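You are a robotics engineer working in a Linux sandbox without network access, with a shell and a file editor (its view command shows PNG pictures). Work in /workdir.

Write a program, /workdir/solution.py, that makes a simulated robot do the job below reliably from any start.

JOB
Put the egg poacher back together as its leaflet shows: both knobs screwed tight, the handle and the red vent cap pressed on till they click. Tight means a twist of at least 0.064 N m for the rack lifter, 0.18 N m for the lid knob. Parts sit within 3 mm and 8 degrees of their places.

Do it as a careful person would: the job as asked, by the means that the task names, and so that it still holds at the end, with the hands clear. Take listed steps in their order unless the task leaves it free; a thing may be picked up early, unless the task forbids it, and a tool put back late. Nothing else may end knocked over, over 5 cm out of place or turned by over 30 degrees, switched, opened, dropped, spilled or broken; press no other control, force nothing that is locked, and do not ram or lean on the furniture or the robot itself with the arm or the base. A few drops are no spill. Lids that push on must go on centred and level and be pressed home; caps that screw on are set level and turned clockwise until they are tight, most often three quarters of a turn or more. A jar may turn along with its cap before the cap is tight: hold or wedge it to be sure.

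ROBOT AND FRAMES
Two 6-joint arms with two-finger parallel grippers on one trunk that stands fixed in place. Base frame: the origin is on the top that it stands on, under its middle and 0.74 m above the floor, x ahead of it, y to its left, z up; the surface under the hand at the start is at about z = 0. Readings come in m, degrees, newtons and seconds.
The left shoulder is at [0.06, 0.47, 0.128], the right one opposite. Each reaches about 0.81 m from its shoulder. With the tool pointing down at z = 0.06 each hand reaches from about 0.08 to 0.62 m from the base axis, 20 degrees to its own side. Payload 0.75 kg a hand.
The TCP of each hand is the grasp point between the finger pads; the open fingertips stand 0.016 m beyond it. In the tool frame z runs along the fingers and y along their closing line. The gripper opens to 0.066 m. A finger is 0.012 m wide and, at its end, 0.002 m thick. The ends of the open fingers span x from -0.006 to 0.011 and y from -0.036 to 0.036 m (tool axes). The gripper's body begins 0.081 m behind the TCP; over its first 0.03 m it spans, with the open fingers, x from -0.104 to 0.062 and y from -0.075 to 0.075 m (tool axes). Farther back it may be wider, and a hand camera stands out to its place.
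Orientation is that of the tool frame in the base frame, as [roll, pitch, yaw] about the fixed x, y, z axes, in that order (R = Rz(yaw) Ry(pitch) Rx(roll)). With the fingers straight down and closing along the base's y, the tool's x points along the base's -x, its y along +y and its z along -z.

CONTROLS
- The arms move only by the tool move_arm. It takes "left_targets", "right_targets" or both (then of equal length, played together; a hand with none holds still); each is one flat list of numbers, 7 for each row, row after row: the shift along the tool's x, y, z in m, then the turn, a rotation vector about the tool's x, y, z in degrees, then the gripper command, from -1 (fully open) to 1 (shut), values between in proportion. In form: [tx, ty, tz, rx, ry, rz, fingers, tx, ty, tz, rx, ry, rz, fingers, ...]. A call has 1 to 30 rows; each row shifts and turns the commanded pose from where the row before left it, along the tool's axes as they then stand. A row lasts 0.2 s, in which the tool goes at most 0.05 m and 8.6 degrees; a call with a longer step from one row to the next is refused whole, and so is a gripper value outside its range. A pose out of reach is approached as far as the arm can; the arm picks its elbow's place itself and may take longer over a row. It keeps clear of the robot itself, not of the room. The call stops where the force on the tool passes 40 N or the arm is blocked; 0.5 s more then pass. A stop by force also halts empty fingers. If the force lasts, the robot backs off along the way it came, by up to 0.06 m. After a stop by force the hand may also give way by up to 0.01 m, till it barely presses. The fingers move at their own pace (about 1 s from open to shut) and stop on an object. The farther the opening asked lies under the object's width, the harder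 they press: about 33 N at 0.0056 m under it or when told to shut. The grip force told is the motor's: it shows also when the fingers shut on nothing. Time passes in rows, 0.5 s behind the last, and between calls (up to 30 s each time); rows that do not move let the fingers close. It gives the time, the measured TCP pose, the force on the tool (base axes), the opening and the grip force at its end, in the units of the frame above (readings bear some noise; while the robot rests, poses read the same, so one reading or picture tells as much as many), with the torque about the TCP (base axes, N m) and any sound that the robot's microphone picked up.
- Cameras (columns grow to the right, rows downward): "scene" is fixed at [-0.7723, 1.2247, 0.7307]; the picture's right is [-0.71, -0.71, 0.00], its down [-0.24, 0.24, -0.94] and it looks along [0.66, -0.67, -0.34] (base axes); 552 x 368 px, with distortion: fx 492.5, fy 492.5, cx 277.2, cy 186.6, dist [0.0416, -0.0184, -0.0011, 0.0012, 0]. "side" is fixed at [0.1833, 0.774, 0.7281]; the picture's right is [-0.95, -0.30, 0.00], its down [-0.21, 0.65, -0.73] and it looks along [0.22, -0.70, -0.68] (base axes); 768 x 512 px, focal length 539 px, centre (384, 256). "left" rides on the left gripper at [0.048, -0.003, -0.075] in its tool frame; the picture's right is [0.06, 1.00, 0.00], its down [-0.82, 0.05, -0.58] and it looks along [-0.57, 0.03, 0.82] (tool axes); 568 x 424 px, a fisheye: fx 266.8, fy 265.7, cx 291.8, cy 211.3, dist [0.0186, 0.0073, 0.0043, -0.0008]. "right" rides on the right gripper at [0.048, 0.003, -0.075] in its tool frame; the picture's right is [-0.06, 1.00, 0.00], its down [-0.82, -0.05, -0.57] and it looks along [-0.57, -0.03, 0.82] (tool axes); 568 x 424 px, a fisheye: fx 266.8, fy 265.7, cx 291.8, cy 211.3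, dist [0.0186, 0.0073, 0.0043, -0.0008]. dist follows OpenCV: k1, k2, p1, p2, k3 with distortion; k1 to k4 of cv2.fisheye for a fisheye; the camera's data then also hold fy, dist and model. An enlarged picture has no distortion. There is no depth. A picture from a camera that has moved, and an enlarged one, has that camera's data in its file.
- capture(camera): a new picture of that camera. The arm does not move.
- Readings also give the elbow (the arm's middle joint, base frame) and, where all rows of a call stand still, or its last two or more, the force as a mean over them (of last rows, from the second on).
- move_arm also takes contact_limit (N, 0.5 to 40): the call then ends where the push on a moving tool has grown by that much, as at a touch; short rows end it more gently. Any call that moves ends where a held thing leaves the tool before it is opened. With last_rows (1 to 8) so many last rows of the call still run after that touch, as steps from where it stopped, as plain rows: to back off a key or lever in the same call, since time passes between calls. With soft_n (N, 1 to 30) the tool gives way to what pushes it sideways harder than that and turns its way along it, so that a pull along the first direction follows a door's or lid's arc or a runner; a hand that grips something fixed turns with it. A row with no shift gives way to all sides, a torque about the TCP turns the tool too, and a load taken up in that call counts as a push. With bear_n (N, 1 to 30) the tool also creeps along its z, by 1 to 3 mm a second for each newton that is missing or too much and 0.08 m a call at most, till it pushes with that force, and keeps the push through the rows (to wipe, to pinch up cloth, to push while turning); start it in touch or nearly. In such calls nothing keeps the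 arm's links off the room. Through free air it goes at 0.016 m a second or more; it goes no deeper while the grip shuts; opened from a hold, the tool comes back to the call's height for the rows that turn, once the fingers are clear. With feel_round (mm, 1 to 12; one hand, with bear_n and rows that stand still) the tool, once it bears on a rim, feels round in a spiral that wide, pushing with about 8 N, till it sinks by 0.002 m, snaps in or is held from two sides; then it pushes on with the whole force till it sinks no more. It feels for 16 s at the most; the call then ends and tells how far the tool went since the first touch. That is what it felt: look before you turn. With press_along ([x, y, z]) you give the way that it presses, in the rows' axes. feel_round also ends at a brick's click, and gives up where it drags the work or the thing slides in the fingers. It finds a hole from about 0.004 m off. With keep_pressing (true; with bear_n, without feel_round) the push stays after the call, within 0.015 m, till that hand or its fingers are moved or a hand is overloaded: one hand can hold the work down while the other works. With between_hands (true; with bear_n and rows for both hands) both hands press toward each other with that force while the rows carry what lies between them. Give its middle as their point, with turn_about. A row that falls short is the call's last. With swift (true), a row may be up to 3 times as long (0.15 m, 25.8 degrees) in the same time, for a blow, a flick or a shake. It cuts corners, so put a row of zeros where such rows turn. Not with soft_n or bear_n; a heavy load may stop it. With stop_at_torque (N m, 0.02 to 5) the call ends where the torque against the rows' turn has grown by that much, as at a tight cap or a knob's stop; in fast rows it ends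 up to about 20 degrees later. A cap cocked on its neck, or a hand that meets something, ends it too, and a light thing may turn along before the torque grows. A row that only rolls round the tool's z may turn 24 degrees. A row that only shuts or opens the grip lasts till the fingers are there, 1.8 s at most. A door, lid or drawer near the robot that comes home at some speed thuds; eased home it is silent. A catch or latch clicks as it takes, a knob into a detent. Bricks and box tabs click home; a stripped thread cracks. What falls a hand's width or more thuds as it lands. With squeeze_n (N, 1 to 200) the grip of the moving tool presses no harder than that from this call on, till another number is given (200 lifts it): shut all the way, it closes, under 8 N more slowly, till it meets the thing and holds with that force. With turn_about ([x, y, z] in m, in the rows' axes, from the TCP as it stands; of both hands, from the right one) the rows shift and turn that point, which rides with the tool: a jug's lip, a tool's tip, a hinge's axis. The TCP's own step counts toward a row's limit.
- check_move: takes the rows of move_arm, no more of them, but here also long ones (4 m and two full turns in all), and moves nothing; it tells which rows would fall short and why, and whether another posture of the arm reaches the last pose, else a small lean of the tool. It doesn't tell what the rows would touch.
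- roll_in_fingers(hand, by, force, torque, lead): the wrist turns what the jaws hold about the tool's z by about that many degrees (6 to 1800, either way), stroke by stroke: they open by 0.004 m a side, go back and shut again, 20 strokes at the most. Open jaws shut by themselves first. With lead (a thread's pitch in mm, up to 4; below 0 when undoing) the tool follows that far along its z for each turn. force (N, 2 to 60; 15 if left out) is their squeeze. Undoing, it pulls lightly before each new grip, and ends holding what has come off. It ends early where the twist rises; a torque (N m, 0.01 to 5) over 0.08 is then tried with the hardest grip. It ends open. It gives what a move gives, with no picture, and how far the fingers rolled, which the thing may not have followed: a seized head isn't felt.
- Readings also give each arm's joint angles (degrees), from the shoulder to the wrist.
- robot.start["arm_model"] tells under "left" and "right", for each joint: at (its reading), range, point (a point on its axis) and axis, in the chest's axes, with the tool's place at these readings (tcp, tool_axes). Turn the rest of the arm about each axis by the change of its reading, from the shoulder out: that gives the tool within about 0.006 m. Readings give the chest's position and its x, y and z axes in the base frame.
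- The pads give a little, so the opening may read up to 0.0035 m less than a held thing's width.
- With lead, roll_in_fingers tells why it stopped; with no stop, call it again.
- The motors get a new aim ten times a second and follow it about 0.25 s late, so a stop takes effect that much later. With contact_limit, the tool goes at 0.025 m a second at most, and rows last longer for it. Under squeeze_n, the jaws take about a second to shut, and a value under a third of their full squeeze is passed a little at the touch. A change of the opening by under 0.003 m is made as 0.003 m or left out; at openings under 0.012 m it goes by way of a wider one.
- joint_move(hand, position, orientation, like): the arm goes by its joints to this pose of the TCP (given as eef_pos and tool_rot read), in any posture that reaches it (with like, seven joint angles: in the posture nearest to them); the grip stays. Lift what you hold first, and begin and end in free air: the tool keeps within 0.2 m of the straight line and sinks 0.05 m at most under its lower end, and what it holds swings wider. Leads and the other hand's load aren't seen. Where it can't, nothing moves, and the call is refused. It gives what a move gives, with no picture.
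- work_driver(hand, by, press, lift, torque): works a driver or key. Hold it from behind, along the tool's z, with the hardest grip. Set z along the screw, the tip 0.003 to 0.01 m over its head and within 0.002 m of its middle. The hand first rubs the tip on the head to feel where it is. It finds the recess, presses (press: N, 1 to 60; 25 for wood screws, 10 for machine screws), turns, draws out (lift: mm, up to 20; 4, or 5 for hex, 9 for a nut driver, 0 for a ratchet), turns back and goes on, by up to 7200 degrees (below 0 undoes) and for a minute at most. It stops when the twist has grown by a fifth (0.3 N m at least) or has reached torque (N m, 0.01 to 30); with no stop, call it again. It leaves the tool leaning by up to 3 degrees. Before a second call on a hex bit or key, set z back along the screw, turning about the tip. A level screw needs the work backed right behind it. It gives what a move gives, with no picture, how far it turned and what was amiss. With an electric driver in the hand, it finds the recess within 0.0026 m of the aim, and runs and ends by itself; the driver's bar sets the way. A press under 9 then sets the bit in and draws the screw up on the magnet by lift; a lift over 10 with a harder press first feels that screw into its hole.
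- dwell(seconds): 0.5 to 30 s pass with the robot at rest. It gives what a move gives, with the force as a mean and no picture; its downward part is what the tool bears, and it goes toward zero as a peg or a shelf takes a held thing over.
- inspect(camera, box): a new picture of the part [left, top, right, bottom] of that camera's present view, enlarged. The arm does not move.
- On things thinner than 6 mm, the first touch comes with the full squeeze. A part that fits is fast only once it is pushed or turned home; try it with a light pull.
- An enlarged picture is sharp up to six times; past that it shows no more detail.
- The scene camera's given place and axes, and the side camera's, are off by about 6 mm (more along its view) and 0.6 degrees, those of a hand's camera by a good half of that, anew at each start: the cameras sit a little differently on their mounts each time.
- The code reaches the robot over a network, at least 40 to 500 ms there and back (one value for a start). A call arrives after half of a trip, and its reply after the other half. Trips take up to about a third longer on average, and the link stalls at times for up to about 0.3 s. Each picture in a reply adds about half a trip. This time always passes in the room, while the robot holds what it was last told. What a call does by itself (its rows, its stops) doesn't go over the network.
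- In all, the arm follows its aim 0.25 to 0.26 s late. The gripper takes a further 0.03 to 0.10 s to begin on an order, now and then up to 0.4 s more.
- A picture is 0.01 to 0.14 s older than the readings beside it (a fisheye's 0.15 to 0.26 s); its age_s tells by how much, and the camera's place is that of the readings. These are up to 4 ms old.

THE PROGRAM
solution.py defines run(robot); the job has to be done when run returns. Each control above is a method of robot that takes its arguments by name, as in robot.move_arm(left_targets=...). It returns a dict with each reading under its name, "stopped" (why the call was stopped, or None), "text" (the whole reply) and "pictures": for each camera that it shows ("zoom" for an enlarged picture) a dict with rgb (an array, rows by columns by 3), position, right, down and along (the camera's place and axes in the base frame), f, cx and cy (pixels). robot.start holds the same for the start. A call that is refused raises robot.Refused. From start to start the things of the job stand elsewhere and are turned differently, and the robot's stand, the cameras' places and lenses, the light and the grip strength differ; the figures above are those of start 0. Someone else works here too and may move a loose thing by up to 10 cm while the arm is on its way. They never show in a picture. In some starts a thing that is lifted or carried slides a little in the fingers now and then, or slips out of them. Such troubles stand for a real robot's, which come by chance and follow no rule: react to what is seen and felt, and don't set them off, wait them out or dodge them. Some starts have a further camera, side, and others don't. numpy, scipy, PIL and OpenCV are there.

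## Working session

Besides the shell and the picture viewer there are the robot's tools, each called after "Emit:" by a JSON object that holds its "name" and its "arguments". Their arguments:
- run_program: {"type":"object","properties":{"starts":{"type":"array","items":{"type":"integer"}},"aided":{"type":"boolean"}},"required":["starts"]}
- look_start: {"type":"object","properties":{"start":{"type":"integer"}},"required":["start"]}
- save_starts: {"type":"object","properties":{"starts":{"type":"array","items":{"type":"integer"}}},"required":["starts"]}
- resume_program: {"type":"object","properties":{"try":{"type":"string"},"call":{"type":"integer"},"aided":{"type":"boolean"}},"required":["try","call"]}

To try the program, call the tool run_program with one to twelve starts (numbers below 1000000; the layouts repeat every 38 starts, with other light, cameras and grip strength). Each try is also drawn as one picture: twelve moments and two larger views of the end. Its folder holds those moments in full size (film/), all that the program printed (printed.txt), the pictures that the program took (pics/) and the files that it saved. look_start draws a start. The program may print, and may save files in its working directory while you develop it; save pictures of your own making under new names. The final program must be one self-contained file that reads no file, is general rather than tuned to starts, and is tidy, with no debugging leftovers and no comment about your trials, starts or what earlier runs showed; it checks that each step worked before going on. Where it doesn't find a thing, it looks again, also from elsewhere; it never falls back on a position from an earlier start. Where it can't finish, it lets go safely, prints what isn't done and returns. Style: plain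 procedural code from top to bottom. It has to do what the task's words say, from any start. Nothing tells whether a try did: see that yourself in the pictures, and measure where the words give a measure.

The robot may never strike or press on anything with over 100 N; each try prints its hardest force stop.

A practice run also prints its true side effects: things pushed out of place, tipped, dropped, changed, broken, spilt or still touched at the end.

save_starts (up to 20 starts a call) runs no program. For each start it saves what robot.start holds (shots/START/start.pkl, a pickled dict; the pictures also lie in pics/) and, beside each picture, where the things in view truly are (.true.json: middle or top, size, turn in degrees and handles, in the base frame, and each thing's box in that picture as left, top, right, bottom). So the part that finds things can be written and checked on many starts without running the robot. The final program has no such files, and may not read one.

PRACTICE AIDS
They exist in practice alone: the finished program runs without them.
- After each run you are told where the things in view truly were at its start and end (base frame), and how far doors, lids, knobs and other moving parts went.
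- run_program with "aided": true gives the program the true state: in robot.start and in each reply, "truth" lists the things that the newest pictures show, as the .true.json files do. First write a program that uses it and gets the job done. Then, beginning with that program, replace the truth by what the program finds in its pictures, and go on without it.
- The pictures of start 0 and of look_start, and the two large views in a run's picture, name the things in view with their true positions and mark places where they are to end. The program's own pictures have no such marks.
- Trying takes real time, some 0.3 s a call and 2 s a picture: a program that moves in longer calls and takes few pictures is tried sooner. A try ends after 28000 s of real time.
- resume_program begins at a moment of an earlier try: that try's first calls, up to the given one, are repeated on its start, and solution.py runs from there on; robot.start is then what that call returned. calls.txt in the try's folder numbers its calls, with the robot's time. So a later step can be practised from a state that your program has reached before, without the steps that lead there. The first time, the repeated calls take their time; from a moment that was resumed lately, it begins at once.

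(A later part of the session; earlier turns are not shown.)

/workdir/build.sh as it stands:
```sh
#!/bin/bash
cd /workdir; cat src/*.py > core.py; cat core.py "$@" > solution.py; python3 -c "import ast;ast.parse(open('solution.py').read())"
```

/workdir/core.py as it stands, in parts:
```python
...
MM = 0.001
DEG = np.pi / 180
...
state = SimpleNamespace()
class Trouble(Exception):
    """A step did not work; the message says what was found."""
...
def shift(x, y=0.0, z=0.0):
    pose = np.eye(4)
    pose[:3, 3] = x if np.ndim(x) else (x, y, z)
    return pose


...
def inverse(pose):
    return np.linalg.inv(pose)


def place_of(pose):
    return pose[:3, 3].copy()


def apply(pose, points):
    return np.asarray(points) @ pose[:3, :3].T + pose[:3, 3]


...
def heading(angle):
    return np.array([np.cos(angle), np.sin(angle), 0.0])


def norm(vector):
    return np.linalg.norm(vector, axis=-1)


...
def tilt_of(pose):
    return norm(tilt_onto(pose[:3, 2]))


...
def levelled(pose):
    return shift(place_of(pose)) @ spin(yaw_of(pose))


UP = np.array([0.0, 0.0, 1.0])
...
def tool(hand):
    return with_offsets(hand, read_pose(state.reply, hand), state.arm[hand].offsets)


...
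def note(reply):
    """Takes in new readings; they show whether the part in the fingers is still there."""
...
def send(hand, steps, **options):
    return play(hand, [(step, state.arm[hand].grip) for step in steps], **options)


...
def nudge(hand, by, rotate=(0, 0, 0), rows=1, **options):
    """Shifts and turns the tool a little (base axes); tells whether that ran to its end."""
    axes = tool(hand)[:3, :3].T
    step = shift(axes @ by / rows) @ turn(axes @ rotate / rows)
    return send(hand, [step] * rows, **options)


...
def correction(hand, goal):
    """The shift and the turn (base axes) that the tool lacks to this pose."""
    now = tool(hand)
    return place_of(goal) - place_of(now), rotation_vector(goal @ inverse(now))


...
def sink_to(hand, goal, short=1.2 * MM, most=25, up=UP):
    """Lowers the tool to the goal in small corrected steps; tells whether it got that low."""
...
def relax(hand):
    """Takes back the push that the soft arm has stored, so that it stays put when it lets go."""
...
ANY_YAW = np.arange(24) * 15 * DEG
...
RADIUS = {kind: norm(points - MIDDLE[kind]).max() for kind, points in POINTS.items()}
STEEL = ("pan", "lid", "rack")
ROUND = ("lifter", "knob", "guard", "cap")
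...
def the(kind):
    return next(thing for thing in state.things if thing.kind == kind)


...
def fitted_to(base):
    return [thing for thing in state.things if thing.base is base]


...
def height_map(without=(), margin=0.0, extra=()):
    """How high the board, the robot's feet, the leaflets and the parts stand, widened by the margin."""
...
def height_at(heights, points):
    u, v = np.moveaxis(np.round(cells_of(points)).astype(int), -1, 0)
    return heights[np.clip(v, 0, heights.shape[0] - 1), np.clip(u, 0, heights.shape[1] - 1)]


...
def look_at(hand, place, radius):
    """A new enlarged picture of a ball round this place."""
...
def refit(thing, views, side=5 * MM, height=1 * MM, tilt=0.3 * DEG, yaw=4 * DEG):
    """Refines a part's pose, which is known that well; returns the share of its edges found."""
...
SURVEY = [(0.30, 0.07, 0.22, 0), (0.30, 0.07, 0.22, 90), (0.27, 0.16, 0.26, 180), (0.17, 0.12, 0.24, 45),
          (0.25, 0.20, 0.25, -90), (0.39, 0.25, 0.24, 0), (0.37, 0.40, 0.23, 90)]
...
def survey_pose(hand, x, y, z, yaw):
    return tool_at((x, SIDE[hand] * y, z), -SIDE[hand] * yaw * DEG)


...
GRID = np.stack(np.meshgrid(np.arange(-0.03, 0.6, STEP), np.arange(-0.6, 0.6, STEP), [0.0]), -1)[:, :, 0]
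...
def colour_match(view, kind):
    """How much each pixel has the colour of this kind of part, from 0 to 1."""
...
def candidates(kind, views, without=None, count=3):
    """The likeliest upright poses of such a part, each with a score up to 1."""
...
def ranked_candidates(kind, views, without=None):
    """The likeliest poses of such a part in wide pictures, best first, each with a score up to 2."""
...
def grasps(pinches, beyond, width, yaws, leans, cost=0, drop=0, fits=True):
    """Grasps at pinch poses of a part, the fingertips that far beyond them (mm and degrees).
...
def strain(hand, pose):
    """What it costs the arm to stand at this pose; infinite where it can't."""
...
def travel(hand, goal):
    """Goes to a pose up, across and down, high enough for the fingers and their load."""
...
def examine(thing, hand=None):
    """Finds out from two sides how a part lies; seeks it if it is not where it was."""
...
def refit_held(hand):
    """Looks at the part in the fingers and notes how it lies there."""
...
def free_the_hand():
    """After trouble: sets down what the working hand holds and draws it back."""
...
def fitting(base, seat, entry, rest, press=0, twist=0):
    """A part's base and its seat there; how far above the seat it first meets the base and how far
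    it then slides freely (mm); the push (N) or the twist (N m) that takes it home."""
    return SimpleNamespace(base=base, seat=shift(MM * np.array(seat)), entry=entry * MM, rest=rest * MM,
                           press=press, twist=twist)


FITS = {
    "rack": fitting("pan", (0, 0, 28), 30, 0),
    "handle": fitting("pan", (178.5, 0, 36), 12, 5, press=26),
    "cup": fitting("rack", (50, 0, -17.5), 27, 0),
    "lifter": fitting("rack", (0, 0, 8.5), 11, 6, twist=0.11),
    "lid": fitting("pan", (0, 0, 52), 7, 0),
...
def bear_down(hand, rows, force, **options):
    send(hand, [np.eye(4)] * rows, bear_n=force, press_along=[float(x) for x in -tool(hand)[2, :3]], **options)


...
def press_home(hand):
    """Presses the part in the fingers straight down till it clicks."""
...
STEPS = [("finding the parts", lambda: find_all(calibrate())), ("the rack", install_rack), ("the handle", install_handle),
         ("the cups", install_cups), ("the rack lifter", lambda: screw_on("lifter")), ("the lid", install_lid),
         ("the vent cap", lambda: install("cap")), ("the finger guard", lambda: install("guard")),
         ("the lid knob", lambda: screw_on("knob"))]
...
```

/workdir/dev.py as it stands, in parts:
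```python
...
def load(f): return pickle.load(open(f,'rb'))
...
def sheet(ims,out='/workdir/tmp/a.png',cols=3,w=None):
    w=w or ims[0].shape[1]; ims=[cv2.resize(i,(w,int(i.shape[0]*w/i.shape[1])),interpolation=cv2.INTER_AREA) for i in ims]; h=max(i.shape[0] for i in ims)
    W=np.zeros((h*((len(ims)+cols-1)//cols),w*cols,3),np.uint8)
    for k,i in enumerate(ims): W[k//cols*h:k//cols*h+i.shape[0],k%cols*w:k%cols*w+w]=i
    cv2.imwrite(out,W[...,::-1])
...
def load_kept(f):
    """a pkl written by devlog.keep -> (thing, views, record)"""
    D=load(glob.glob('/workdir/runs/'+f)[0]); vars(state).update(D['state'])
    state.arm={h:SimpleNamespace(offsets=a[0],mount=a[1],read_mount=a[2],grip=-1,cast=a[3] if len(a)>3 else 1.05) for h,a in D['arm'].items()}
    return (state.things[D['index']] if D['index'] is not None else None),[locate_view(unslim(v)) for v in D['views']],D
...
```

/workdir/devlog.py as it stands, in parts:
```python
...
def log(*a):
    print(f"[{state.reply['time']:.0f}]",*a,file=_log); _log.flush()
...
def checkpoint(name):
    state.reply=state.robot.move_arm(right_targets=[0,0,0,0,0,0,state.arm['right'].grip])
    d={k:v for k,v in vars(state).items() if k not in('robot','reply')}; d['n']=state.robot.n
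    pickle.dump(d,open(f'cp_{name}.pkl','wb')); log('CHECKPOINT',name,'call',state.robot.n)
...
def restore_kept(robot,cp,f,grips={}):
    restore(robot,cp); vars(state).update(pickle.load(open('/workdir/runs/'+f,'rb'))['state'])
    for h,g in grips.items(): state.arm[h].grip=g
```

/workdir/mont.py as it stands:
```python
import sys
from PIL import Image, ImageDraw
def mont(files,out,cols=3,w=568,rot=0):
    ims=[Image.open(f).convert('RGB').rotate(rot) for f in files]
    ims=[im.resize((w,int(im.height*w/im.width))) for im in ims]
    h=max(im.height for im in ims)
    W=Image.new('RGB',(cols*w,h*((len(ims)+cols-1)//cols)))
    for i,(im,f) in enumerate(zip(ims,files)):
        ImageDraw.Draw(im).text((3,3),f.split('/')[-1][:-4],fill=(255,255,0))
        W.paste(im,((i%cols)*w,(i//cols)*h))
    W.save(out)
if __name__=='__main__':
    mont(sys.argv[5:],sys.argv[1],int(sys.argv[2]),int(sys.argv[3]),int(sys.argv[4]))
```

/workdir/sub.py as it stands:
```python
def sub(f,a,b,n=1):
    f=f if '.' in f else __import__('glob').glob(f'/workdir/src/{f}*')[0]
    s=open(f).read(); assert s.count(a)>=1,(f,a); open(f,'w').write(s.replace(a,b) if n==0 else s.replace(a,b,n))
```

View /workdir/tmp/a.png

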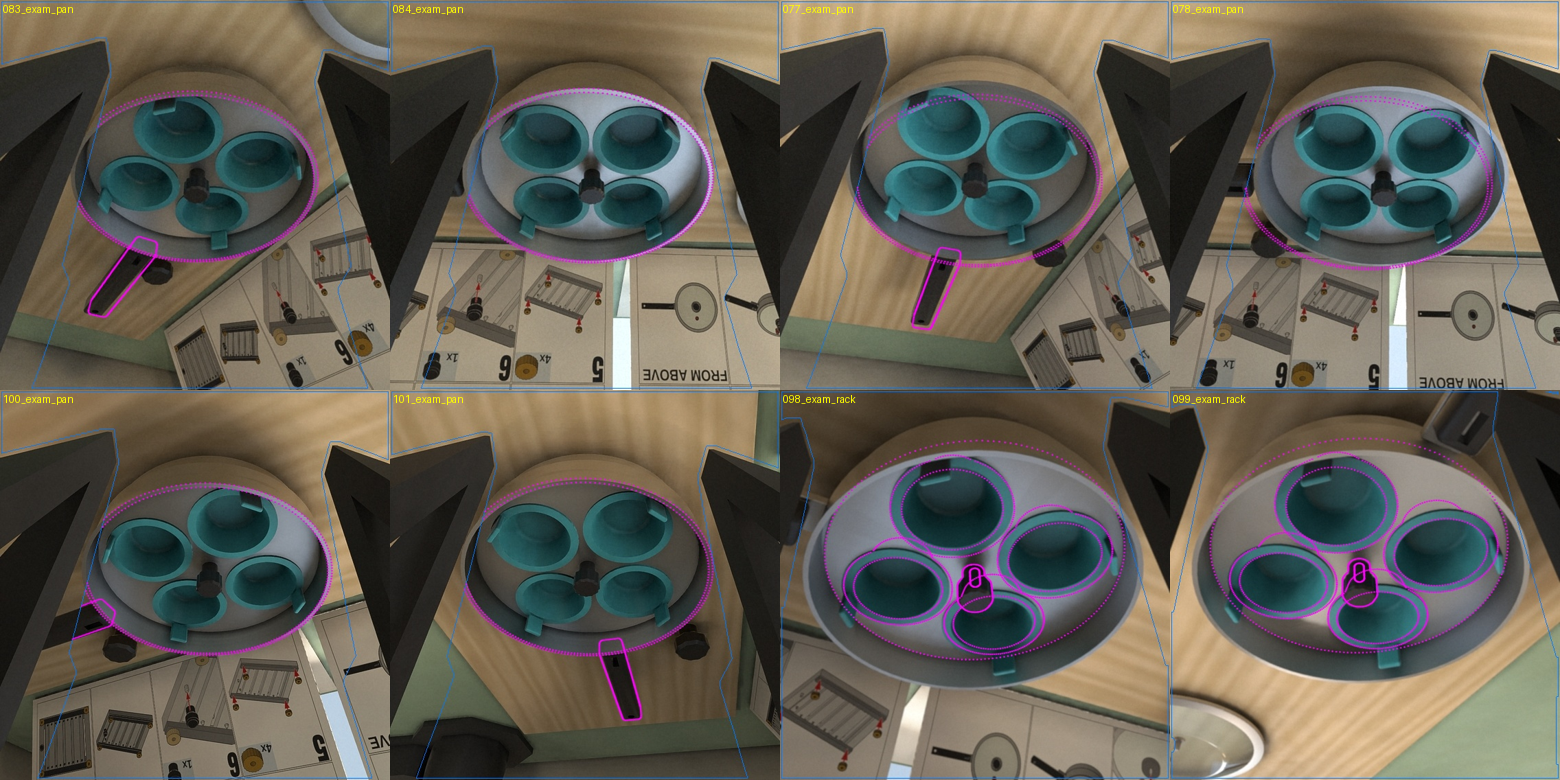

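```bash
cd /workdir && ./py - <<'EOF'
from sub import sub
# pose bookkeeping
sub('25','''def set_pose(thing, pose):
    """Notes where a part is now; what is fitted to it goes along."""
    for other in fitted_to(thing):
        set_pose(other, pose @ inverse(thing.pose) @ other.pose)
    thing.pose = pose
''','''def carry(thing, change):
    thing.pose = change @ thing.pose
    for other in fitted_to(thing):
        carry(other, change)


def set_pose(thing, pose):
    """Notes where a part is now; what is fitted to it goes along, and a fitted part shifts the pan."""
    if thing.base:
        carry(the("pan"), shift((place_of(pose) - place_of(thing.pose)) * LEVEL))
    carry(thing, pose @ inverse(thing.pose))
''')
sub('10','''UP = np.array([0.0, 0.0, 1.0])
''','''UP = np.array([0.0, 0.0, 1.0])
LEVEL = 1 - UP
''')
for f in ('50','70'): sub(f,'* [1, 1, 0]','* LEVEL',0)
# relax
sub('20','''def relax(hand):
    """Takes back the push that the soft arm has stored, so that it stays put when it lets go."""
    for _ in range(5):
        push = state.reply[hand + "_wrist_force"][2]
        if push < 2.0:
''','''def relax(hand, keep=0.0):
    """Takes back the push that the soft arm has stored (all but keep), so that it stays put when it lets go."""
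    for _ in range(5):
        push = state.reply[hand + "_wrist_force"][2] - keep
        if push < 2.0:
''')
sub('60','''    if not sink_to(hand, goal, short=0.8 * MM, up=up):
        relax(hand)
''','''    if not sink_to(hand, goal, short=0.8 * MM, up=up):
        relax(hand, keep=7)
''')
sub('50','"rack": grasps([shift(0, 0, 0.0145)]','"rack": grasps([shift(0, 0, 0.015)]')
# fits
sub('70','''def fitting(base, seat, entry, rest, press=0, twist=0):
    """A part's base and its seat there; how far above the seat it first meets the base and how far
    it then slides freely (mm); the push (N) or the twist (N m) that takes it home."""
    return SimpleNamespace(base=base, seat=shift(MM * np.array(seat)), entry=entry * MM, rest=rest * MM,
                           press=press, twist=twist)
''','''def fitting(base, seat, entry, rest, press=0, twist=0, peek=(30, 0)):
    """How a part is fitted (mm): its base and its seat there, how far above the seat it first meets
    the base and where it comes to rest, the push (N) or the twist (N m) that takes it home from there,
    and the shift along the tool's x and y from which the seat shows past the part."""
    return SimpleNamespace(base=base, seat=shift(MM * np.array(seat)), entry=entry * MM, rest=rest * MM,
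                           press=press, twist=twist, peek=MM * np.array([*peek, 0]))
''')
sub('70','fitting("pan", (0, 0, 28), 30, 0)','fitting("pan", (0, 0, 28), 30, 0, peek=(0, 0))')
sub('70','12, 5, press=26)','12, 5, press=22, peek=(-30, 45))')
sub('70','fitting("pan", (0, 0, 52), 7, 0)','fitting("pan", (0, 0, 52), 7, 0, peek=(0, 0))')
sub('70','''def bear_down(hand, rows, force, **options):
    send(hand, [np.eye(4)] * rows, bear_n=force, press_along=[float(x) for x in -tool(hand)[2, :3]], **options)
''','''def bear_down(hand, rows, force, rotate=(0, 0, 0), **options):
    nudge(hand, np.zeros(3), rotate, rows, bear_n=force, press_along=[float(x) for x in -tool(hand)[2, :3]], **options)
''')
sub('70','''        back = 0.03 * goal(0)[:3, 0] * [1, 1, 0] * (thing.kind not in STEEL)
        travel(hand, shift(back) @ goal(how.entry + 0.03))
        refit_held(hand)
        view = look_at(hand, apply(goal(0), state.grasp.on_tool), 0.075 if thing.kind in ROUND else 0.15)
''','''        hovers = [shift(goal(0)[:3, :3] @ (how.peek * [1, side, 1]) * LEVEL) @ goal(how.entry + 0.03) for side in (1, -1)]
        travel(hand, min(hovers, key=lambda pose: strain(hand, pose)))
        refit_held(hand)
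        wide = thing.kind in ("rack", "lid", "cup")
        view = look_at(hand, apply(goal(0), state.grasp.on_tool), 0.15 if wide else 0.075)
''')
sub('70','''within=(1 if thing.kind in ("cup", "rack", "lid") else 0.4) * MM)''','''within=1 * MM if wide else 0.4 * MM)''')
sub('70','''def press_home(hand):
    """Presses the part in the fingers straight down till it clicks."""
    kind = state.load.kind
    for force in (FITS[kind].press, 30, 30):
        if "snap" not in state.heard:
            bear_down(hand, 10, force)
    if "snap" not in state.heard:
        raise Trouble(f"the {kind} did not click")
''','''def press_home(hand, seated):
    """Presses the part in the fingers down till it clicks; the push bends the wrist, so it is levelled and rocked."""
    kind, goal = state.load.kind, seated @ inverse(state.in_hand)
    bear_down(hand, 10, FITS[kind].press)
    rocks = [np.zeros(3)] * 4 + [1.2 * DEG * heading(way) for way in ANY_YAW[::4]]
    for rock, force in zip(rocks, np.linspace(FITS[kind].press, 30, len(rocks))):
        if "snap" not in state.heard:
            bear_down(hand, 5, float(force), 1.5 * (correction(hand, goal)[1] + rock) * LEVEL)
    relax(hand)
    if "snap" not in state.heard:
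        raise Trouble(f"the {kind} did not click")
''')
sub('70','press_home(way.hand)','press_home(way.hand, levelled(base.pose) @ seat)')
sub('70','''    thing.pose = base.pose @ seat
    refit(base, [view], side=3 * MM, yaw=1 * DEG)
    thing.pose = base.pose @ seat
    share = refit(thing, [view], side=3 * MM, height=2.5 * MM, tilt=2 * DEG)
    miss = inverse(base.pose @ seat) @ thing.pose
    if share < 0.4 or norm(place_of(miss)[:2]) > 5 * MM or miss[2, 3] > 4 * MM or tilt_of(miss) > 4 * DEG:
''','''    thing.pose = base.pose @ seat
    if thing.kind != "lid":
        refit(base, [view], side=3 * MM, yaw=1 * DEG)
        thing.pose = base.pose @ seat
    share = refit(thing, [view], side=3 * MM, height=2.5 * MM, tilt=2 * DEG)
    miss = inverse(levelled(base.pose) @ seat) @ thing.pose
    if (share < 0.4 or norm(place_of(miss)[:2]) > 5 * MM or miss[2, 3] > 4 * MM
            or tilt_of(miss) * RADIUS[thing.kind] > 3 * MM):
''')
sub('70','''    examine(base, hand)
    off = wrap''','''    examine(pan, hand)
    examine(base, hand)
    off = wrap''')
sub('70','if abs(off) < 3.5 * DEG','if abs(off) < 3 * DEG')
EOF
grep -n "STEP 7" -A40 runs/026_start0/log.txt | cut -c1-200 | head -40; ls runs/026_start0/cp_*
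```

```text
183:[1061] === STEP 7 the finger guard
184-[1072] #101 exam guard True 0.71 key None [-0.5  1.3  0.3] -> [ 84.  126.6   1.2] tilt[-0. -0.] yaw-0.8 0s
185-[1072] PICK guard right cost 1.5 w0.044 [ 84.  127.9  19.7] tilt[10.  -0.2] yaw89.2v => [374.9 -31.1 105. ] tilt[ 8.7 -4.8] yaw62.1v
186-   call 822 {} | right hand out of reach, approached as far as the arm can: row 22 (row 22: the arm is stretched; short by 0.029 m and 0.0 degrees)
187-   call 823 {} | right hand out of reach, approached as far as the arm can: row 1 (row 1: the arm is stretched; short by 0.029 m and 2.0 degrees)
188-[1090] #102 refit guard 0.95 [ 0.4 -1.   3.3] -> [ 84.4 125.6   4.5] tilt[0.1 0.1] yaw89.4
189-[1100]   sink True [ 0.7 -0.4 -1. ] 33:-2 30:3 16:3 14:2 9:4 3:3 3:3 1:3
190-[1105] #103 held guard 0.98 [-0.3  0.1 -0. ] [-0.4 -0.1  0.4] w 0.0394
191-   call 846 {} | right hand out of reach, approached as far as the arm can: row 1 (row 1: the arm is stretched; short by 0.023 m and 0.0 degrees)
192-   call 847 {} | right hand out of reach, approached as far as the arm can: row 1 (row 1: the arm is stretched; short by 0.024 m and 0.0 degrees)
193-[1114] #104 held guard 0.54 [1.8 0.7 2. ] [-0.1  2.5  0.4] w 0.0394
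194-[1115] #105 refit lid 0.98 [3.6 1.8 0.1] -> [378.  -30.5  64.4] tilt[-0.   0.2] yaw-87.9
195-[1123]   sink True [0.3 0.  0.8] 24:5 12:5 6:5 3:4 1:4 -1:3
196-[1131]   sink False [-0.5 -1.  -3.7] 10:5 5:7 4:8 4:14 4:14 4:13 4:17
197-[1135] #106 held guard 0.06 [ 0.1 -0.1  0.1] [-0.  -0.2  0.1] w 0.0
198-[1135] TROUBLE the guard does not lie in the fingers as it should [366.4 -52.9 150. ] tilt[10.2 -6. ] yaw62.7v F[11.1, 13.5, 2.5] T[-0.34, 0.13, 0.02] w0.0 
199-   call 877 {} | stopped in row 1 (right hand): the held thing left the tool
200-[1152] #109 exam lid True 0.62 key 0.83 [-0.8 -2.6  0.9] -> [377.2 -33.1  65.3] tilt[-0.2  0.1] yaw-89.7 0s
201-[1161] #111 exam guard False  key None [0. 0. 0.] -> [364.7 -55.4 128.5] tilt[-0.8  0.4] yaw61.9 0s
202-[1176] #114 SEEK guard [(0.63, [82.0, -375.0, 59.0]), (0.56, [20.0, -40.0, 100.0]), (0.43, [147.0, -433.0, 60.0])]
203-[1250] #117 SEEK guard [(0.43, [153.0, -438.0, 58.0]), (0.41, [98.0, -382.0, 60.0]), (0.39, [100.0, 381.0, 60.0])]
204-[1250] TROUBLE the guard was not found [374.2 398.9 224.7] tilt[0.3 1.1] yaw-89.9v F[10.9, -3.4, 4.0] T[0.0, 0.3, 0.05] w0.0655 
205-[1266] #120 exam lid True 0.60 key 0.7 [ 1.1 -1.  -0.5] -> [378.3 -34.2  64.8] tilt[-0.   0.2] yaw-88.1 1s
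206-[1277] #122 exam guard False  key None [0. 0. 0.] -> [364.7 -55.4 128.5] tilt[-0.8  0.4] yaw61.9 0s
207-[1293] #125 SEEK guard [(0.72, [85.0, -375.0, 61.0]), (0.56, [21.0, -39.0, 100.0]), (0.5, [146.0, -433.0, 60.0])]
208-[1367] #128 SEEK guard [(0.43, [102.0, -382.0, 60.0]), (0.41, [105.0, 380.0, 60.0]), (0.39, [155.0, -441.0, 60.0])]
209-[1367] TROUBLE the guard was not found [373.8 397.4 225.7] tilt[0.4 1.2] yaw-90.1v F[11.2, -3.4, 4.2] T[0.05, 0.25, 0.02] w0.0655 
210-[1383] #131 exam lid True 0.70 key 0.74 [-0.7  0.3  0.8] -> [377.6 -33.9  65.6] tilt[0.1 0.5] yaw-88.7 0s
211-[1394] #133 exam guard False  key None [0. 0. 0.] -> [364.7 -55.4 128.5] tilt[-0.8  0.4] yaw61.9 0s
212-[1411] #136 SEEK guard [(0.57, [21.0, -39.0, 100.0]), (0.49, [146.0, -432.0, 60.0]), (0.43, [70.0, -377.0, 60.0])]
213-[1485] #139 SEEK guard [(0.46, [11.0, -44.0, 99.0]), (0.42, [99.0, 381.0, 60.0]), (0.4, [100.0, -384.0, 60.0])]
214-[1485] TROUBLE the guard was not found [369.3 401.5 230.4] tilt[ 0.1 -0.1] yaw-90.2v F[10.9, -2.4, 2.8] T[0.05, 0.21, 0.03] w0.0655 
215-[1500] #142 exam lid True 0.70 key 0.75 [-0.  -0.  -0.1] -> [377.5 -33.9  65.5] tilt[0.1 0.5] yaw-88.7 1s
216-[1512] #144 exam guard False  key None [0. 0. 0.] -> [364.7 -55.4 128.5] tilt[-0.8  0.4] yaw61.9 0s
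217-[1528] #147 SEEK guard [(0.64, [25.0, -34.0, 100.0]), (0.53, [147.0, -435.0, 60.0]), (0.47, [71.0, -375.0, 60.0])]
218-[1602] #150 SEEK guard [(0.43, [95.0, -382.0, 60.0]), (0.38, [102.0, 380.0, 60.0]), (0.37, [20.0, -37.0, 100.0])]
219-[1602] TROUBLE the guard was not found [373.9 397.4 223.9] tilt[0.1 1.1] yaw-90.1v F[11.9, -2.6, 3.2] T[-0.04, 0.19, 0.02] w0.0655 
runs/026_start0/cp_1.pkl
runs/026_start0/cp_2.pkl
runs/026_start0/cp_3.pkl
runs/026_start0/cp_4.pkl
runs/026_start0/cp_5.pkl
runs/026_start0/cp_6.pkl
runs/026_start0/cp_7.pklTraceback (most recent call last):
  File "<stdin>", line 64, in <module>
  File "/workdir/sub.py", line 3, in sub
    s=open(f).read(); assert s.count(a)>=1,(f,a); open(f,'w').write(s.replace(a,b) if n==0 else s.replace(a,b,n))
                             ^^^^^^^^^^^^^
AssertionError: ('/workdir/src/70_steps.py', '        back = 0.03 * goal(0)[:3, 0] * [1, 1, 0] * (thing.kind not in STEEL)\n        travel(hand, shift(back) @ goal(how.entry + 0.03))\n        refit_held(hand)\n        view = look_at(hand, apply(goal(0), state.grasp.on_tool), 0.075 if thing.kind in ROUND else 0.15)\n')
```

```bash
cd /workdir && ./py - <<'EOF'
from sub import sub
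sub('70','''        back = 0.03 * goal(0)[:3, 0] * LEVEL * (thing.kind not in STEEL)
        travel(hand, shift(back) @ goal(how.entry + 0.03))
        refit_held(hand)
        view = look_at(hand, apply(goal(0), state.grasp.on_tool), 0.075 if thing.kind in ROUND else 0.15)
''','''        hovers = [shift(goal(0)[:3, :3] @ (how.peek * [1, side, 1]) * LEVEL) @ goal(how.entry + 0.03) for side in (1, -1)]
        travel(hand, min(hovers, key=lambda pose: strain(hand, pose)))
        refit_held(hand)
        wide = thing.kind in ("rack", "lid", "cup")
        view = look_at(hand, apply(goal(0), state.grasp.on_tool), 0.15 if wide else 0.075)
''')
sub('70','''within=(1 if thing.kind in ("cup", "rack", "lid") else 0.4) * MM)''','''within=1 * MM if wide else 0.4 * MM)''')
sub('70','''def press_home(hand):
    """Presses the part in the fingers straight down till it clicks."""
    kind = state.load.kind
    for force in (FITS[kind].press, 30, 30):
        if "snap" not in state.heard:
            bear_down(hand, 10, force)
    if "snap" not in state.heard:
        raise Trouble(f"the {kind} did not click")
''','''def press_home(hand, seated):
    """Presses the part in the fingers down till it clicks; the push bends the wrist, so it is levelled and rocked."""
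    kind, goal = state.load.kind, seated @ inverse(state.in_hand)
    bear_down(hand, 10, FITS[kind].press)
    rocks = [np.zeros(3)] * 4 + [1.2 * DEG * heading(way) for way in ANY_YAW[::4]]
    for rock, force in zip(rocks, np.linspace(FITS[kind].press, 30, len(rocks))):
        if "snap" not in state.heard:
            bear_down(hand, 5, float(force), 1.5 * (correction(hand, goal)[1] + rock) * LEVEL)
    relax(hand)
    if "snap" not in state.heard:
        raise Trouble(f"the {kind} did not click")
''')
sub('70','press_home(way.hand)','press_home(way.hand, levelled(base.pose) @ seat)')
sub('70','''    thing.pose = base.pose @ seat
    refit(base, [view], side=3 * MM, yaw=1 * DEG)
    thing.pose = base.pose @ seat
    share = refit(thing, [view], side=3 * MM, height=2.5 * MM, tilt=2 * DEG)
    miss = inverse(base.pose @ seat) @ thing.pose
    if share < 0.4 or norm(place_of(miss)[:2]) > 5 * MM or miss[2, 3] > 4 * MM or tilt_of(miss) > 4 * DEG:
''','''    thing.pose = base.pose @ seat
    if thing.kind != "lid":
        refit(base, [view], side=3 * MM, yaw=1 * DEG)
        thing.pose = base.pose @ seat
    share = refit(thing, [view], side=3 * MM, height=2.5 * MM, tilt=2 * DEG)
    miss = inverse(levelled(base.pose) @ seat) @ thing.pose
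    if (share < 0.4 or norm(place_of(miss)[:2]) > 5 * MM or miss[2, 3] > 4 * MM
            or tilt_of(miss) * RADIUS[thing.kind] > 3 * MM):
''')
sub('70','''    examine(base, hand)
    off = wrap''','''    examine(pan, hand)
    examine(base, hand)
    off = wrap''')
sub('70','if abs(off) < 3.5 * DEG','if abs(off) < 3 * DEG')
EOF
python3 mont.py tmp/a.png 3 520 0 runs/026_start0/{104_held_guard,106_held_guard,107_trouble,108_exam_lid,110_exam_guard,112_seek_guard}.jpg; grep -n "^8[67][0-9] " runs/026_start0/calls.txt | tr '\n' ';'
```

```text
860:860 1122.3 s move_arm;861:861 1123.4 s move_arm;862:862 1124.4 s move_arm;863:863 1125.4 s move_arm;864:864 1126.5 s move_arm;865:865 1127.5 s move_arm;866:866 1128.6 s move_arm;867:867 1129.6 s move_arm;868:868 1130.7 s move_arm;869:869 1131.5 s move_arm;870:870 1132.6 s move_arm;871:871 1133.4 s move_arm;872:872 1134.2 s move_arm;873:873 1135.4 s dwell;874:874 1135.5 s inspect;875:875 1136.8 s dwell;876:876 1136.9 s capture;877:877 1138.0 s move_arm;878:878 1139.3 s move_arm;879:879 1140.7 s move_arm;
```

View /workdir/tmp/a.png

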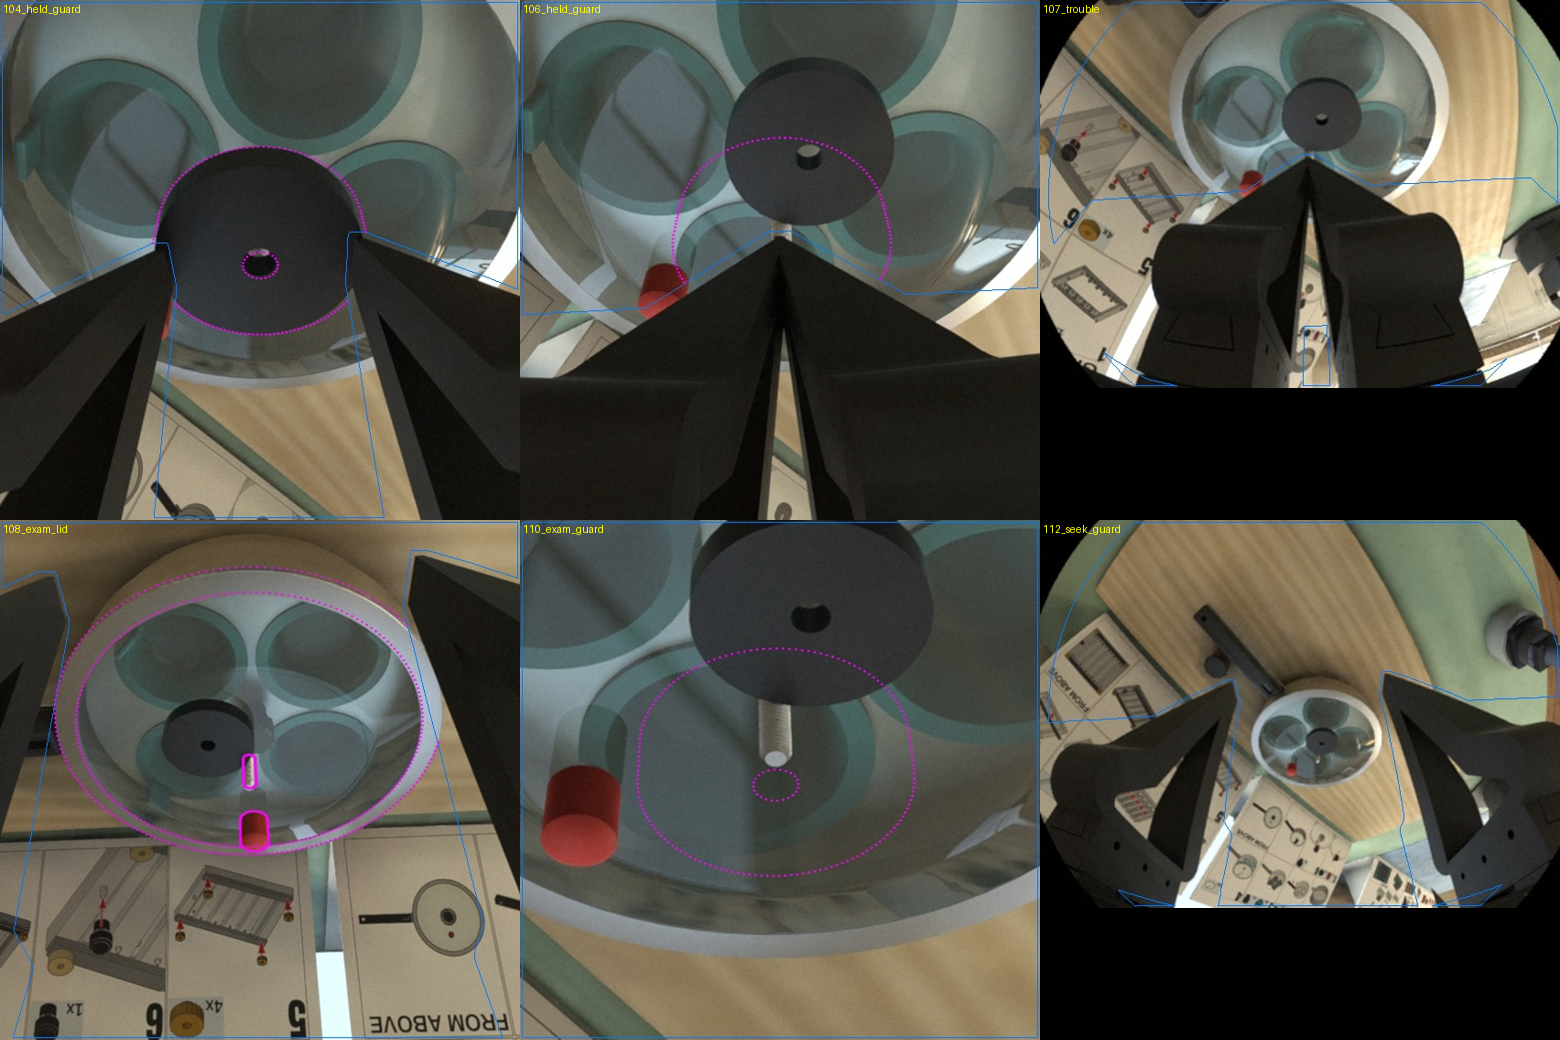

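```bash
cd /workdir && ./build.sh devlog.py && cat > tmp/t5.py <<'EOF'
from dev import *
import core
for f in ('114','117','125','128'):
    th,V,D=load_kept(f'026_start0/{f}_seek_guard.pkl')
    print([(round(float(s),2),(place_of(p)/MM).round().tolist()) for s,p in candidates('guard',V,th)])
    print('  ',[(round(float(s),2),(place_of(p)/MM).round().tolist()) for s,p in ranked_candidates('guard',V,th)])
th,V,D=load_kept(f'026_start0/114_seek_guard.pkl')
sheet([v.rgb for v in V]+[np.repeat((255*colour_match(v,'guard')).astype(np.uint8)[...,None],3,2) for v in V],w=500)
EOF
./py tmp/t5.py
```

```text
[(0.55, [357.0, -54.0, 87.0]), (0.36, [21.0, -39.0, 100.0]), (0.33, [78.0, -375.0, 60.0])]
   [(1.43, [358.0, -53.0, 88.0]), (0.63, [82.0, -375.0, 59.0]), (0.56, [20.0, -40.0, 100.0])]
[(0.69, [357.0, -51.0, 87.0]), (0.33, [96.0, -381.0, 60.0]), (0.3, [102.0, 381.0, 60.0])]
   [(1.51, [358.0, -52.0, 87.0]), (0.41, [98.0, -382.0, 60.0]), (0.39, [100.0, 381.0, 60.0])]
[(0.57, [357.0, -54.0, 87.0]), (0.36, [21.0, -39.0, 100.0]), (0.35, [81.0, -375.0, 60.0])]
   [(1.45, [358.0, -53.0, 87.0]), (0.72, [85.0, -375.0, 61.0]), (0.56, [21.0, -39.0, 100.0])]
[(0.73, [357.0, -51.0, 87.0]), (0.33, [99.0, -381.0, 60.0]), (0.31, [102.0, 381.0, 60.0])]
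   [(1.55, [358.0, -52.0, 87.0]), (0.43, [102.0, -382.0, 60.0]), (0.41, [105.0, 380.0, 60.0])]
```

View /workdir/tmp/a.png

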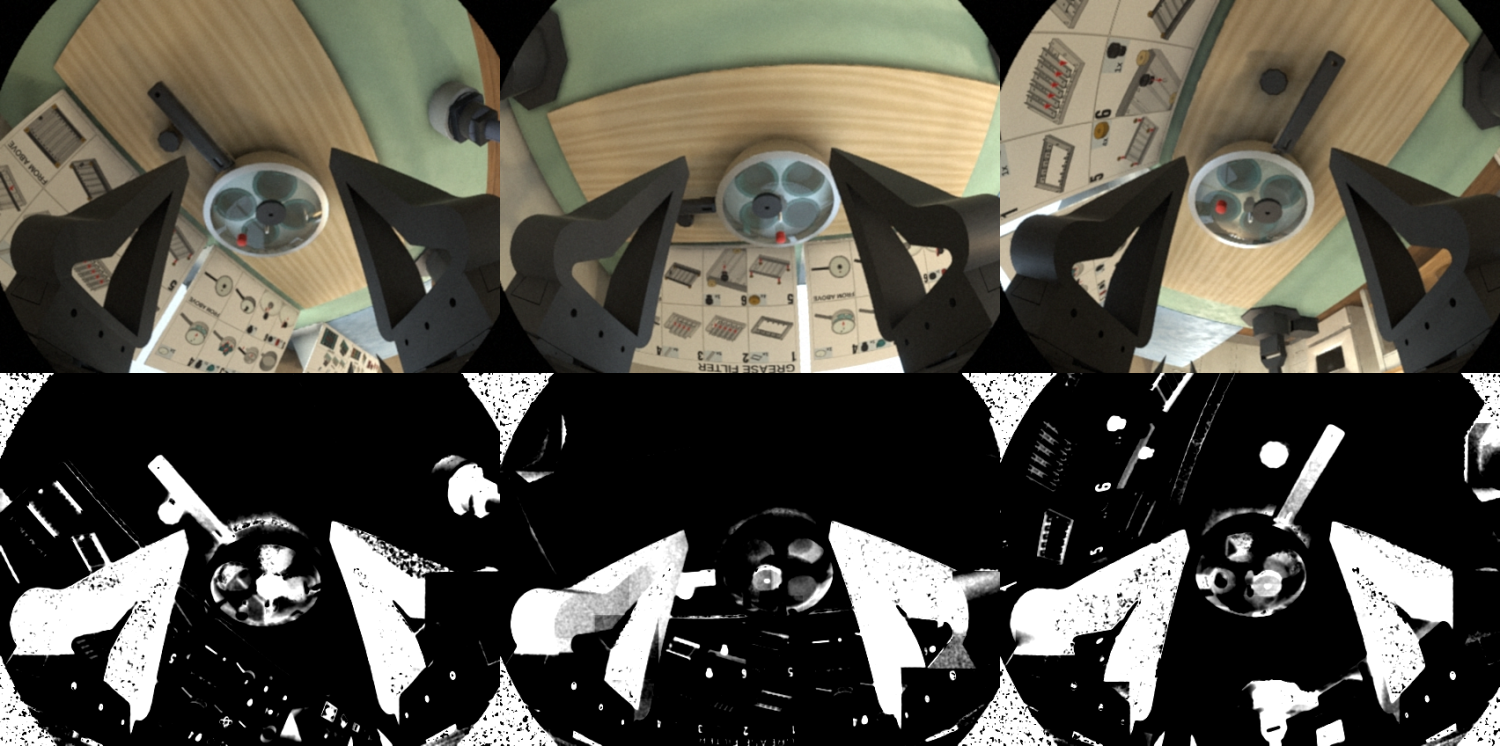

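```bash
cd /workdir && ./py - <<'EOF'
from sub import sub
sub('45','(height_at(height_map(state.things), GRID) < 0.02), []','(height_at(height_map(state.things, 8 * MM), GRID) < 0.02), []')
EOF
cat > tmp/e22.py <<'EOF'

def run(robot):
    restore_kept(robot,'026_start0/cp_7.pkl','026_start0/106_held_guard.pkl',{'right':1}); state.robot.n=876
    for a in state.arm.values(): a.cast=getattr(a,'cast',1.05)
    try: note(state.reply)
    except Trouble as t: log(t); free_the_hand()
    for name,step in STEPS[7:]: step()
    checkpoint(9)
    travel(state.working, survey_pose(state.working, *SURVEY[-1]))
EOF
./build.sh devlog.py tmp/e22.py
```

```text
(no output)
```

Emit:
{"name": "resume_program", "arguments": {"try": "026_start0", "call": 876, "aided": true}}

```text
start 0: the program ran to its end; ended at 1471 s after 261 calls; force stops 0; side effects: none; picture: runs/032_start0/film.png
truly, at the start (base frame, m): poacher pan middle [0.405, -0.031, 0.041], turned -89.0 degrees; poacher rack middle [0.278, -0.282, 0.022], turned -89.0 degrees; poaching cup middle [0.252, 0.402, 0.034], turned -97.0 degrees; poaching cup middle [0.231, 0.238, 0.034], turned -145.0 degrees; poaching cup middle [0.234, 0.079, 0.034], turned -64.0 degrees; poaching cup middle [0.235, -0.023, 0.034], turned -99.0 degrees; poacher lid middle [0.407, 0.22, 0.032], turned -89.0 degrees; finger guard middle [0.086, 0.125, 0.004], turned -68.0 degrees; rack lifter middle [0.178, -0.159, 0.024], turned -138.0 degrees; lid knob middle [0.432, -0.211, 0.027], turned -14.0 degrees; vent cap middle [0.363, 0.37, 0.02], turned 9.0 degrees; poacher handle middle [0.489, -0.248, 0.021], turned -85.0 degrees; poacher board middle [0.35, -0.016, 0.006], turned -89.0 degrees; egg poacher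 leaflet middle [0.644, 0.235, 0.133], turned -90.0 degrees; grease filter leaflet middle [0.644, -0.205, 0.133], turned -90.0 degrees
truly, at the end (base frame, m): poacher pan middle [0.377, -0.048, 0.041], turned -90.0 degrees; poacher rack middle [0.378, -0.03, 0.05], turned -93.0 degrees; poaching cup middle [0.343, 0.008, 0.047], turned 41.0 degrees; poaching cup middle [0.415, 0.005, 0.047], turned -51.0 degrees; poaching cup middle [0.339, -0.065, 0.047], turned 135.0 degrees; poaching cup middle [0.413, -0.068, 0.047], turned -139.0 degrees; poacher lid middle [0.377, -0.03, 0.084], turned -89.0 degrees; finger guard middle [0.376, -0.03, 0.09], turned -153.0 degrees; rack lifter middle [0.378, -0.03, 0.061], turned -149.0 degrees; lid knob middle [0.377, -0.03, 0.108], turned 1.0 degrees; vent cap middle [0.423, -0.029, 0.096], turned -34.0 degrees; poacher handle middle [0.377, -0.211, 0.057], turned -90.0 degrees; egg poacher leaflet middle [0.644, 0.235, 0.133], turned -90.0 degrees; grease filter leaflet middle [0.644, -0.205, 0.133], turned -90.0 degrees; poacher board middle [0.35, -0.016, 0.006], turned -89.0 degrees
```

```bash
cd /workdir && cut -c1-200 runs/032_start0/log.txt | grep -v "call .*stroke"
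```

```text
[1137] the guard slipped out of the fingers
[1137] TROUBLE the guard slipped out of the fingers [274.3  39.1 132.1] tilt[ 9.2 -3.3] yaw73.8v F[6.6, 16.5, 1.9] T[-0.29, 0.14, -0.03] w0.0 
[1155] #3 exam guard False  key None [0. 0. 0.] -> [272.8  36.   12. ] tilt[0. 0.] yaw73.0 true[-53  27   0] t0
[1176] #6 SEEK guard [(1.82, [217.0, 63.0, 13.0]), (0.63, [109.0, 379.0, 0.0]), (0.38, [326.0, -35.0, 86.0])]
[1187] #8 exam guard True 0.79 key None [0.8 0.2 1. ] -> [218.1  62.8  13.6] tilt[0. 0.] yaw-0.4 true[ 2  0 -2] t0
[1187] PICK guard right cost 0.7 w0.044 [218.4  64.1  30.9] tilt[ 9.7 -2.6] yaw74.6v => [379.  -29.6 103.9] tilt[ 7.3 -6.6] yaw47.1v
[1198] #9 refit guard 0.93 [0.6 1.  1. ] -> [218.6  63.8  14.7] tilt[0.1 0.1] yaw74.8
[1211]   sink False [ 0.6 -0.9 -1.3] 37:5 25:5 12:4 6:4 3:3 2:4 1:12 1:6 1:11 1:16
[1217] #10 held guard 0.95 [-1.2  0.1 -0.1] [-0.2 -0.6  0.3] w 0.041 true[ 0 -1 -3] t0
[1222] #11 held guard 0.97 [-0.5  0.1  0.1] [ 0.  -0.1  0. ] w 0.0406 true[ 0  0 -1] t1
[1224] #12 refit lid 0.97 [0.1 0.  0.1] -> [378.1 -30.5  64.5] tilt[-0.   0.3] yaw-89.9
[1232]   sink True [0.1 0.5 0.6] 21:4 9:5 6:5 3:4 -1:2
[1233] #13 held guard 0.98 [0. 0. 0.] [0. 0. 0.] w 0.0405 true[ 0  0 -1] t1
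[1241]   sink True [ 0.6 -0.4 -0.4] 14:5 6:4 1:4 0:7
[1248] #14 refit lid 0.72 [-1.3  2.3  0.3] -> [376.8 -28.2  64.8] tilt[0.1 0.4] yaw-89.5
[1248] #15 refit guard 0.97 [-0.5 -0.4 -0.3] -> [376.4 -28.6  86.8] tilt[-0.1  0.5] yaw45.1
[1260] #17 exam knob True 0.88 key None [1.4 1.3 0.3] -> [ 432.4 -210.6   12.3] tilt[-0.  0.] yaw-0.3 true[0 0 0] t0
[1260] PICK knob right cost 0.8 w0.037 [ 433.9 -209.7   43.8] tilt[ 5.  -8.7] yaw29.7v => [378.1 -26.8 126.6] tilt[ 8.8 -4.5] yaw60.5v
[1269] #18 refit knob 0.83 [ 0.2  1.  -0.1] -> [ 432.7 -209.5   12.2] tilt[-0.  0.] yaw29.8
[1281]   sink True [-1.3 -0.7 -0.1] 33:4 21:4 10:5 5:5 3:6 2:6 1:7 0:8
[1288] #19 held knob 0.99 [-2.8  0.1 -1.1] [-0.  -0.1  0.1] w 0.0364 true[-1 -1  0] t0
[1293] #20 held knob 1.00 [0. 0. 0.] [-0. -0.  0.] w 0.0364 true[-1  1 -1] t1
[1294] #21 refit lid 1.00 [-1.1 -1.1 -0.1] -> [375.7 -29.2  64.8] tilt[0.1 0.4] yaw-89.6
[1298]   sink True [ 0.3 -0.6  1. ] 12:5 6:5 -1:4
[1299] #22 held knob 0.99 [0. 0. 0.] [-0. -0.  0.] w 0.0364 true[ 0  0 -1] t0
[1304]   sink True [-1.   0.3 -0.3] 0:3
[1311] #23 refit lid 0.80 [-0.  -0.2  0. ] -> [375.7 -29.4  64.8] tilt[0.1 0.4] yaw-89.8
[1311] #24 refit knob 0.79 [-0.4 -0.7 -0.9] -> [375.4 -30.2  99.2] tilt[0.1 0.6] yaw60.2
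[1318] #25 refit knob 0.82 [-0.4 -0.5 -0. ] -> [375.  -30.6  99.2] tilt[0.1 0.6] yaw59.4
[1324]   sink True [ 0.4 -0.4  1.3] 9:5 -1:4
[1332]   stroke False from [374.6 -30.2 125.8] -126 [374.6 -31.6 135.2] tilt[-0.1 -0.1] yaw-178.4v F[-11.1, -16.5, -5.0] T[0.34, -0.14, 0.01] w0.0502 
[1335]   sink True [ 0.1 -0.7 -1.1] 8:2 1:4
[1342]   stroke False from [374.8 -29.9 127.5] -126 [374.5 -29.7 130.5] tilt[0.  0.1] yaw-178.4v F[-1.9, -2.8, 0.9] T[-0.32, 0.13, -0.01] w0.0503 
[1344]   sink True [ 0.7 -0.1 -1.3] 
[1352]   stroke False from [374.2 -30.5 127. ] -126 [375.1 -31.6 132.6] tilt[-0. -0.] yaw-179.1v F[3.4, 5.7, 3.3] T[-0.19, 0.23, 0.04] w0.0503 
[1357]   sink True [-0.9 -0.6 -1.2] 6:5 1:4
[1364]   stroke False from [375.8 -30.  126.3] -126 [374.9 -30.1 128.7] tilt[0.2 0.1] yaw-179.3v F[-4.7, -6.2, -0.7] T[0.13, -0.09, -0.05] w0.0505 
[1367]   sink True [0.4 0.4 3.5] 4:6 2:5 -4:4
   call 1058 {'bear_n': 9, 'stop_at_torque': 0.21600000000000003} | stopped in row 10 (right hand): the torque grew by the amount asked
[1373]   stroke True from [374.6 -31.  120.8] -3 [377.3 -29.6 117.7] tilt[ 1.3 -1.2] yaw57.9v F[-4.8, -6.3, -2.6] T[0.25, -0.07, 0.01] w0.0502 
[1378]   sink True [-0.4 -1.  -1. ] 2:-5 1:6
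   call 1065 {'bear_n': 15, 'stop_at_torque': 0.27} | stopped in row 5 (right hand): the torque grew by the amount asked
[1382]   stroke True from [375.4 -29.6 125.3] -27 [375.6 -29.4 124.6] tilt[ 1.  -0.7] yaw82.2v F[3.7, 5.2, 2.0] T[-0.16, -0.01, -0.01] w0.0503 
[1396] #27 exam pan True 0.42 key 0.52 [-0.7 -6.1  1.1] -> [370.2 -36.6  13.8] tilt[-3.3  2.1] yaw-87.5 true[  6 -13  -2] t0
[1406] #29 exam lid True 0.73 key 0.67 [-0.7  1.7 -0.2] -> [375.8 -31.4  65.4] tilt[0.1 0.5] yaw-104.0 true[ 0  1 -1] t0
[1414] #30 refit knob 0.87 [0.  1.3 0. ] -> [375.4 -30.7  95.7] tilt[0.1 0.7] yaw44.9
[1422]   sink True [-0.4 -0.2 -0.3] 11:5 3:5 0:4
[1432]   sink True [-0.6 -0.4 -0.1] 5:-1 5:-4 5:0 1:2 0:10
[1436]   sink True [ 0.1 -0.3  0.5] 
   call 1113 {'bear_n': 15, 'stop_at_torque': 0.27} | stopped in row 5 (right hand): the torque grew by the amount asked
[1440]   stroke True from [375.5 -30.5 123.2] -27 [376.8 -28.6 124.2] tilt[ 1.3 -1. ] yaw82.7v F[1.2, 0.7, -0.2] T[0.03, 0.06, -0.01] w0.0502 
[1453] #32 exam pan True 0.50 key 0.49 [1.3 4.2 0.4] -> [370.8 -29.4  14.2] tilt[0.9 1.9] yaw-88.4 true[  5 -18  -2] t0
[1465] #34 exam lid True 0.69 key 0.69 [-0.4 -0.1 -0.9] -> [376.4 -29.9  65.1] tilt[-0.2  0.3] yaw-89.2 true[ 0  0 -1] t0
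[1467] CHECKPOINT 9 call 1135
```

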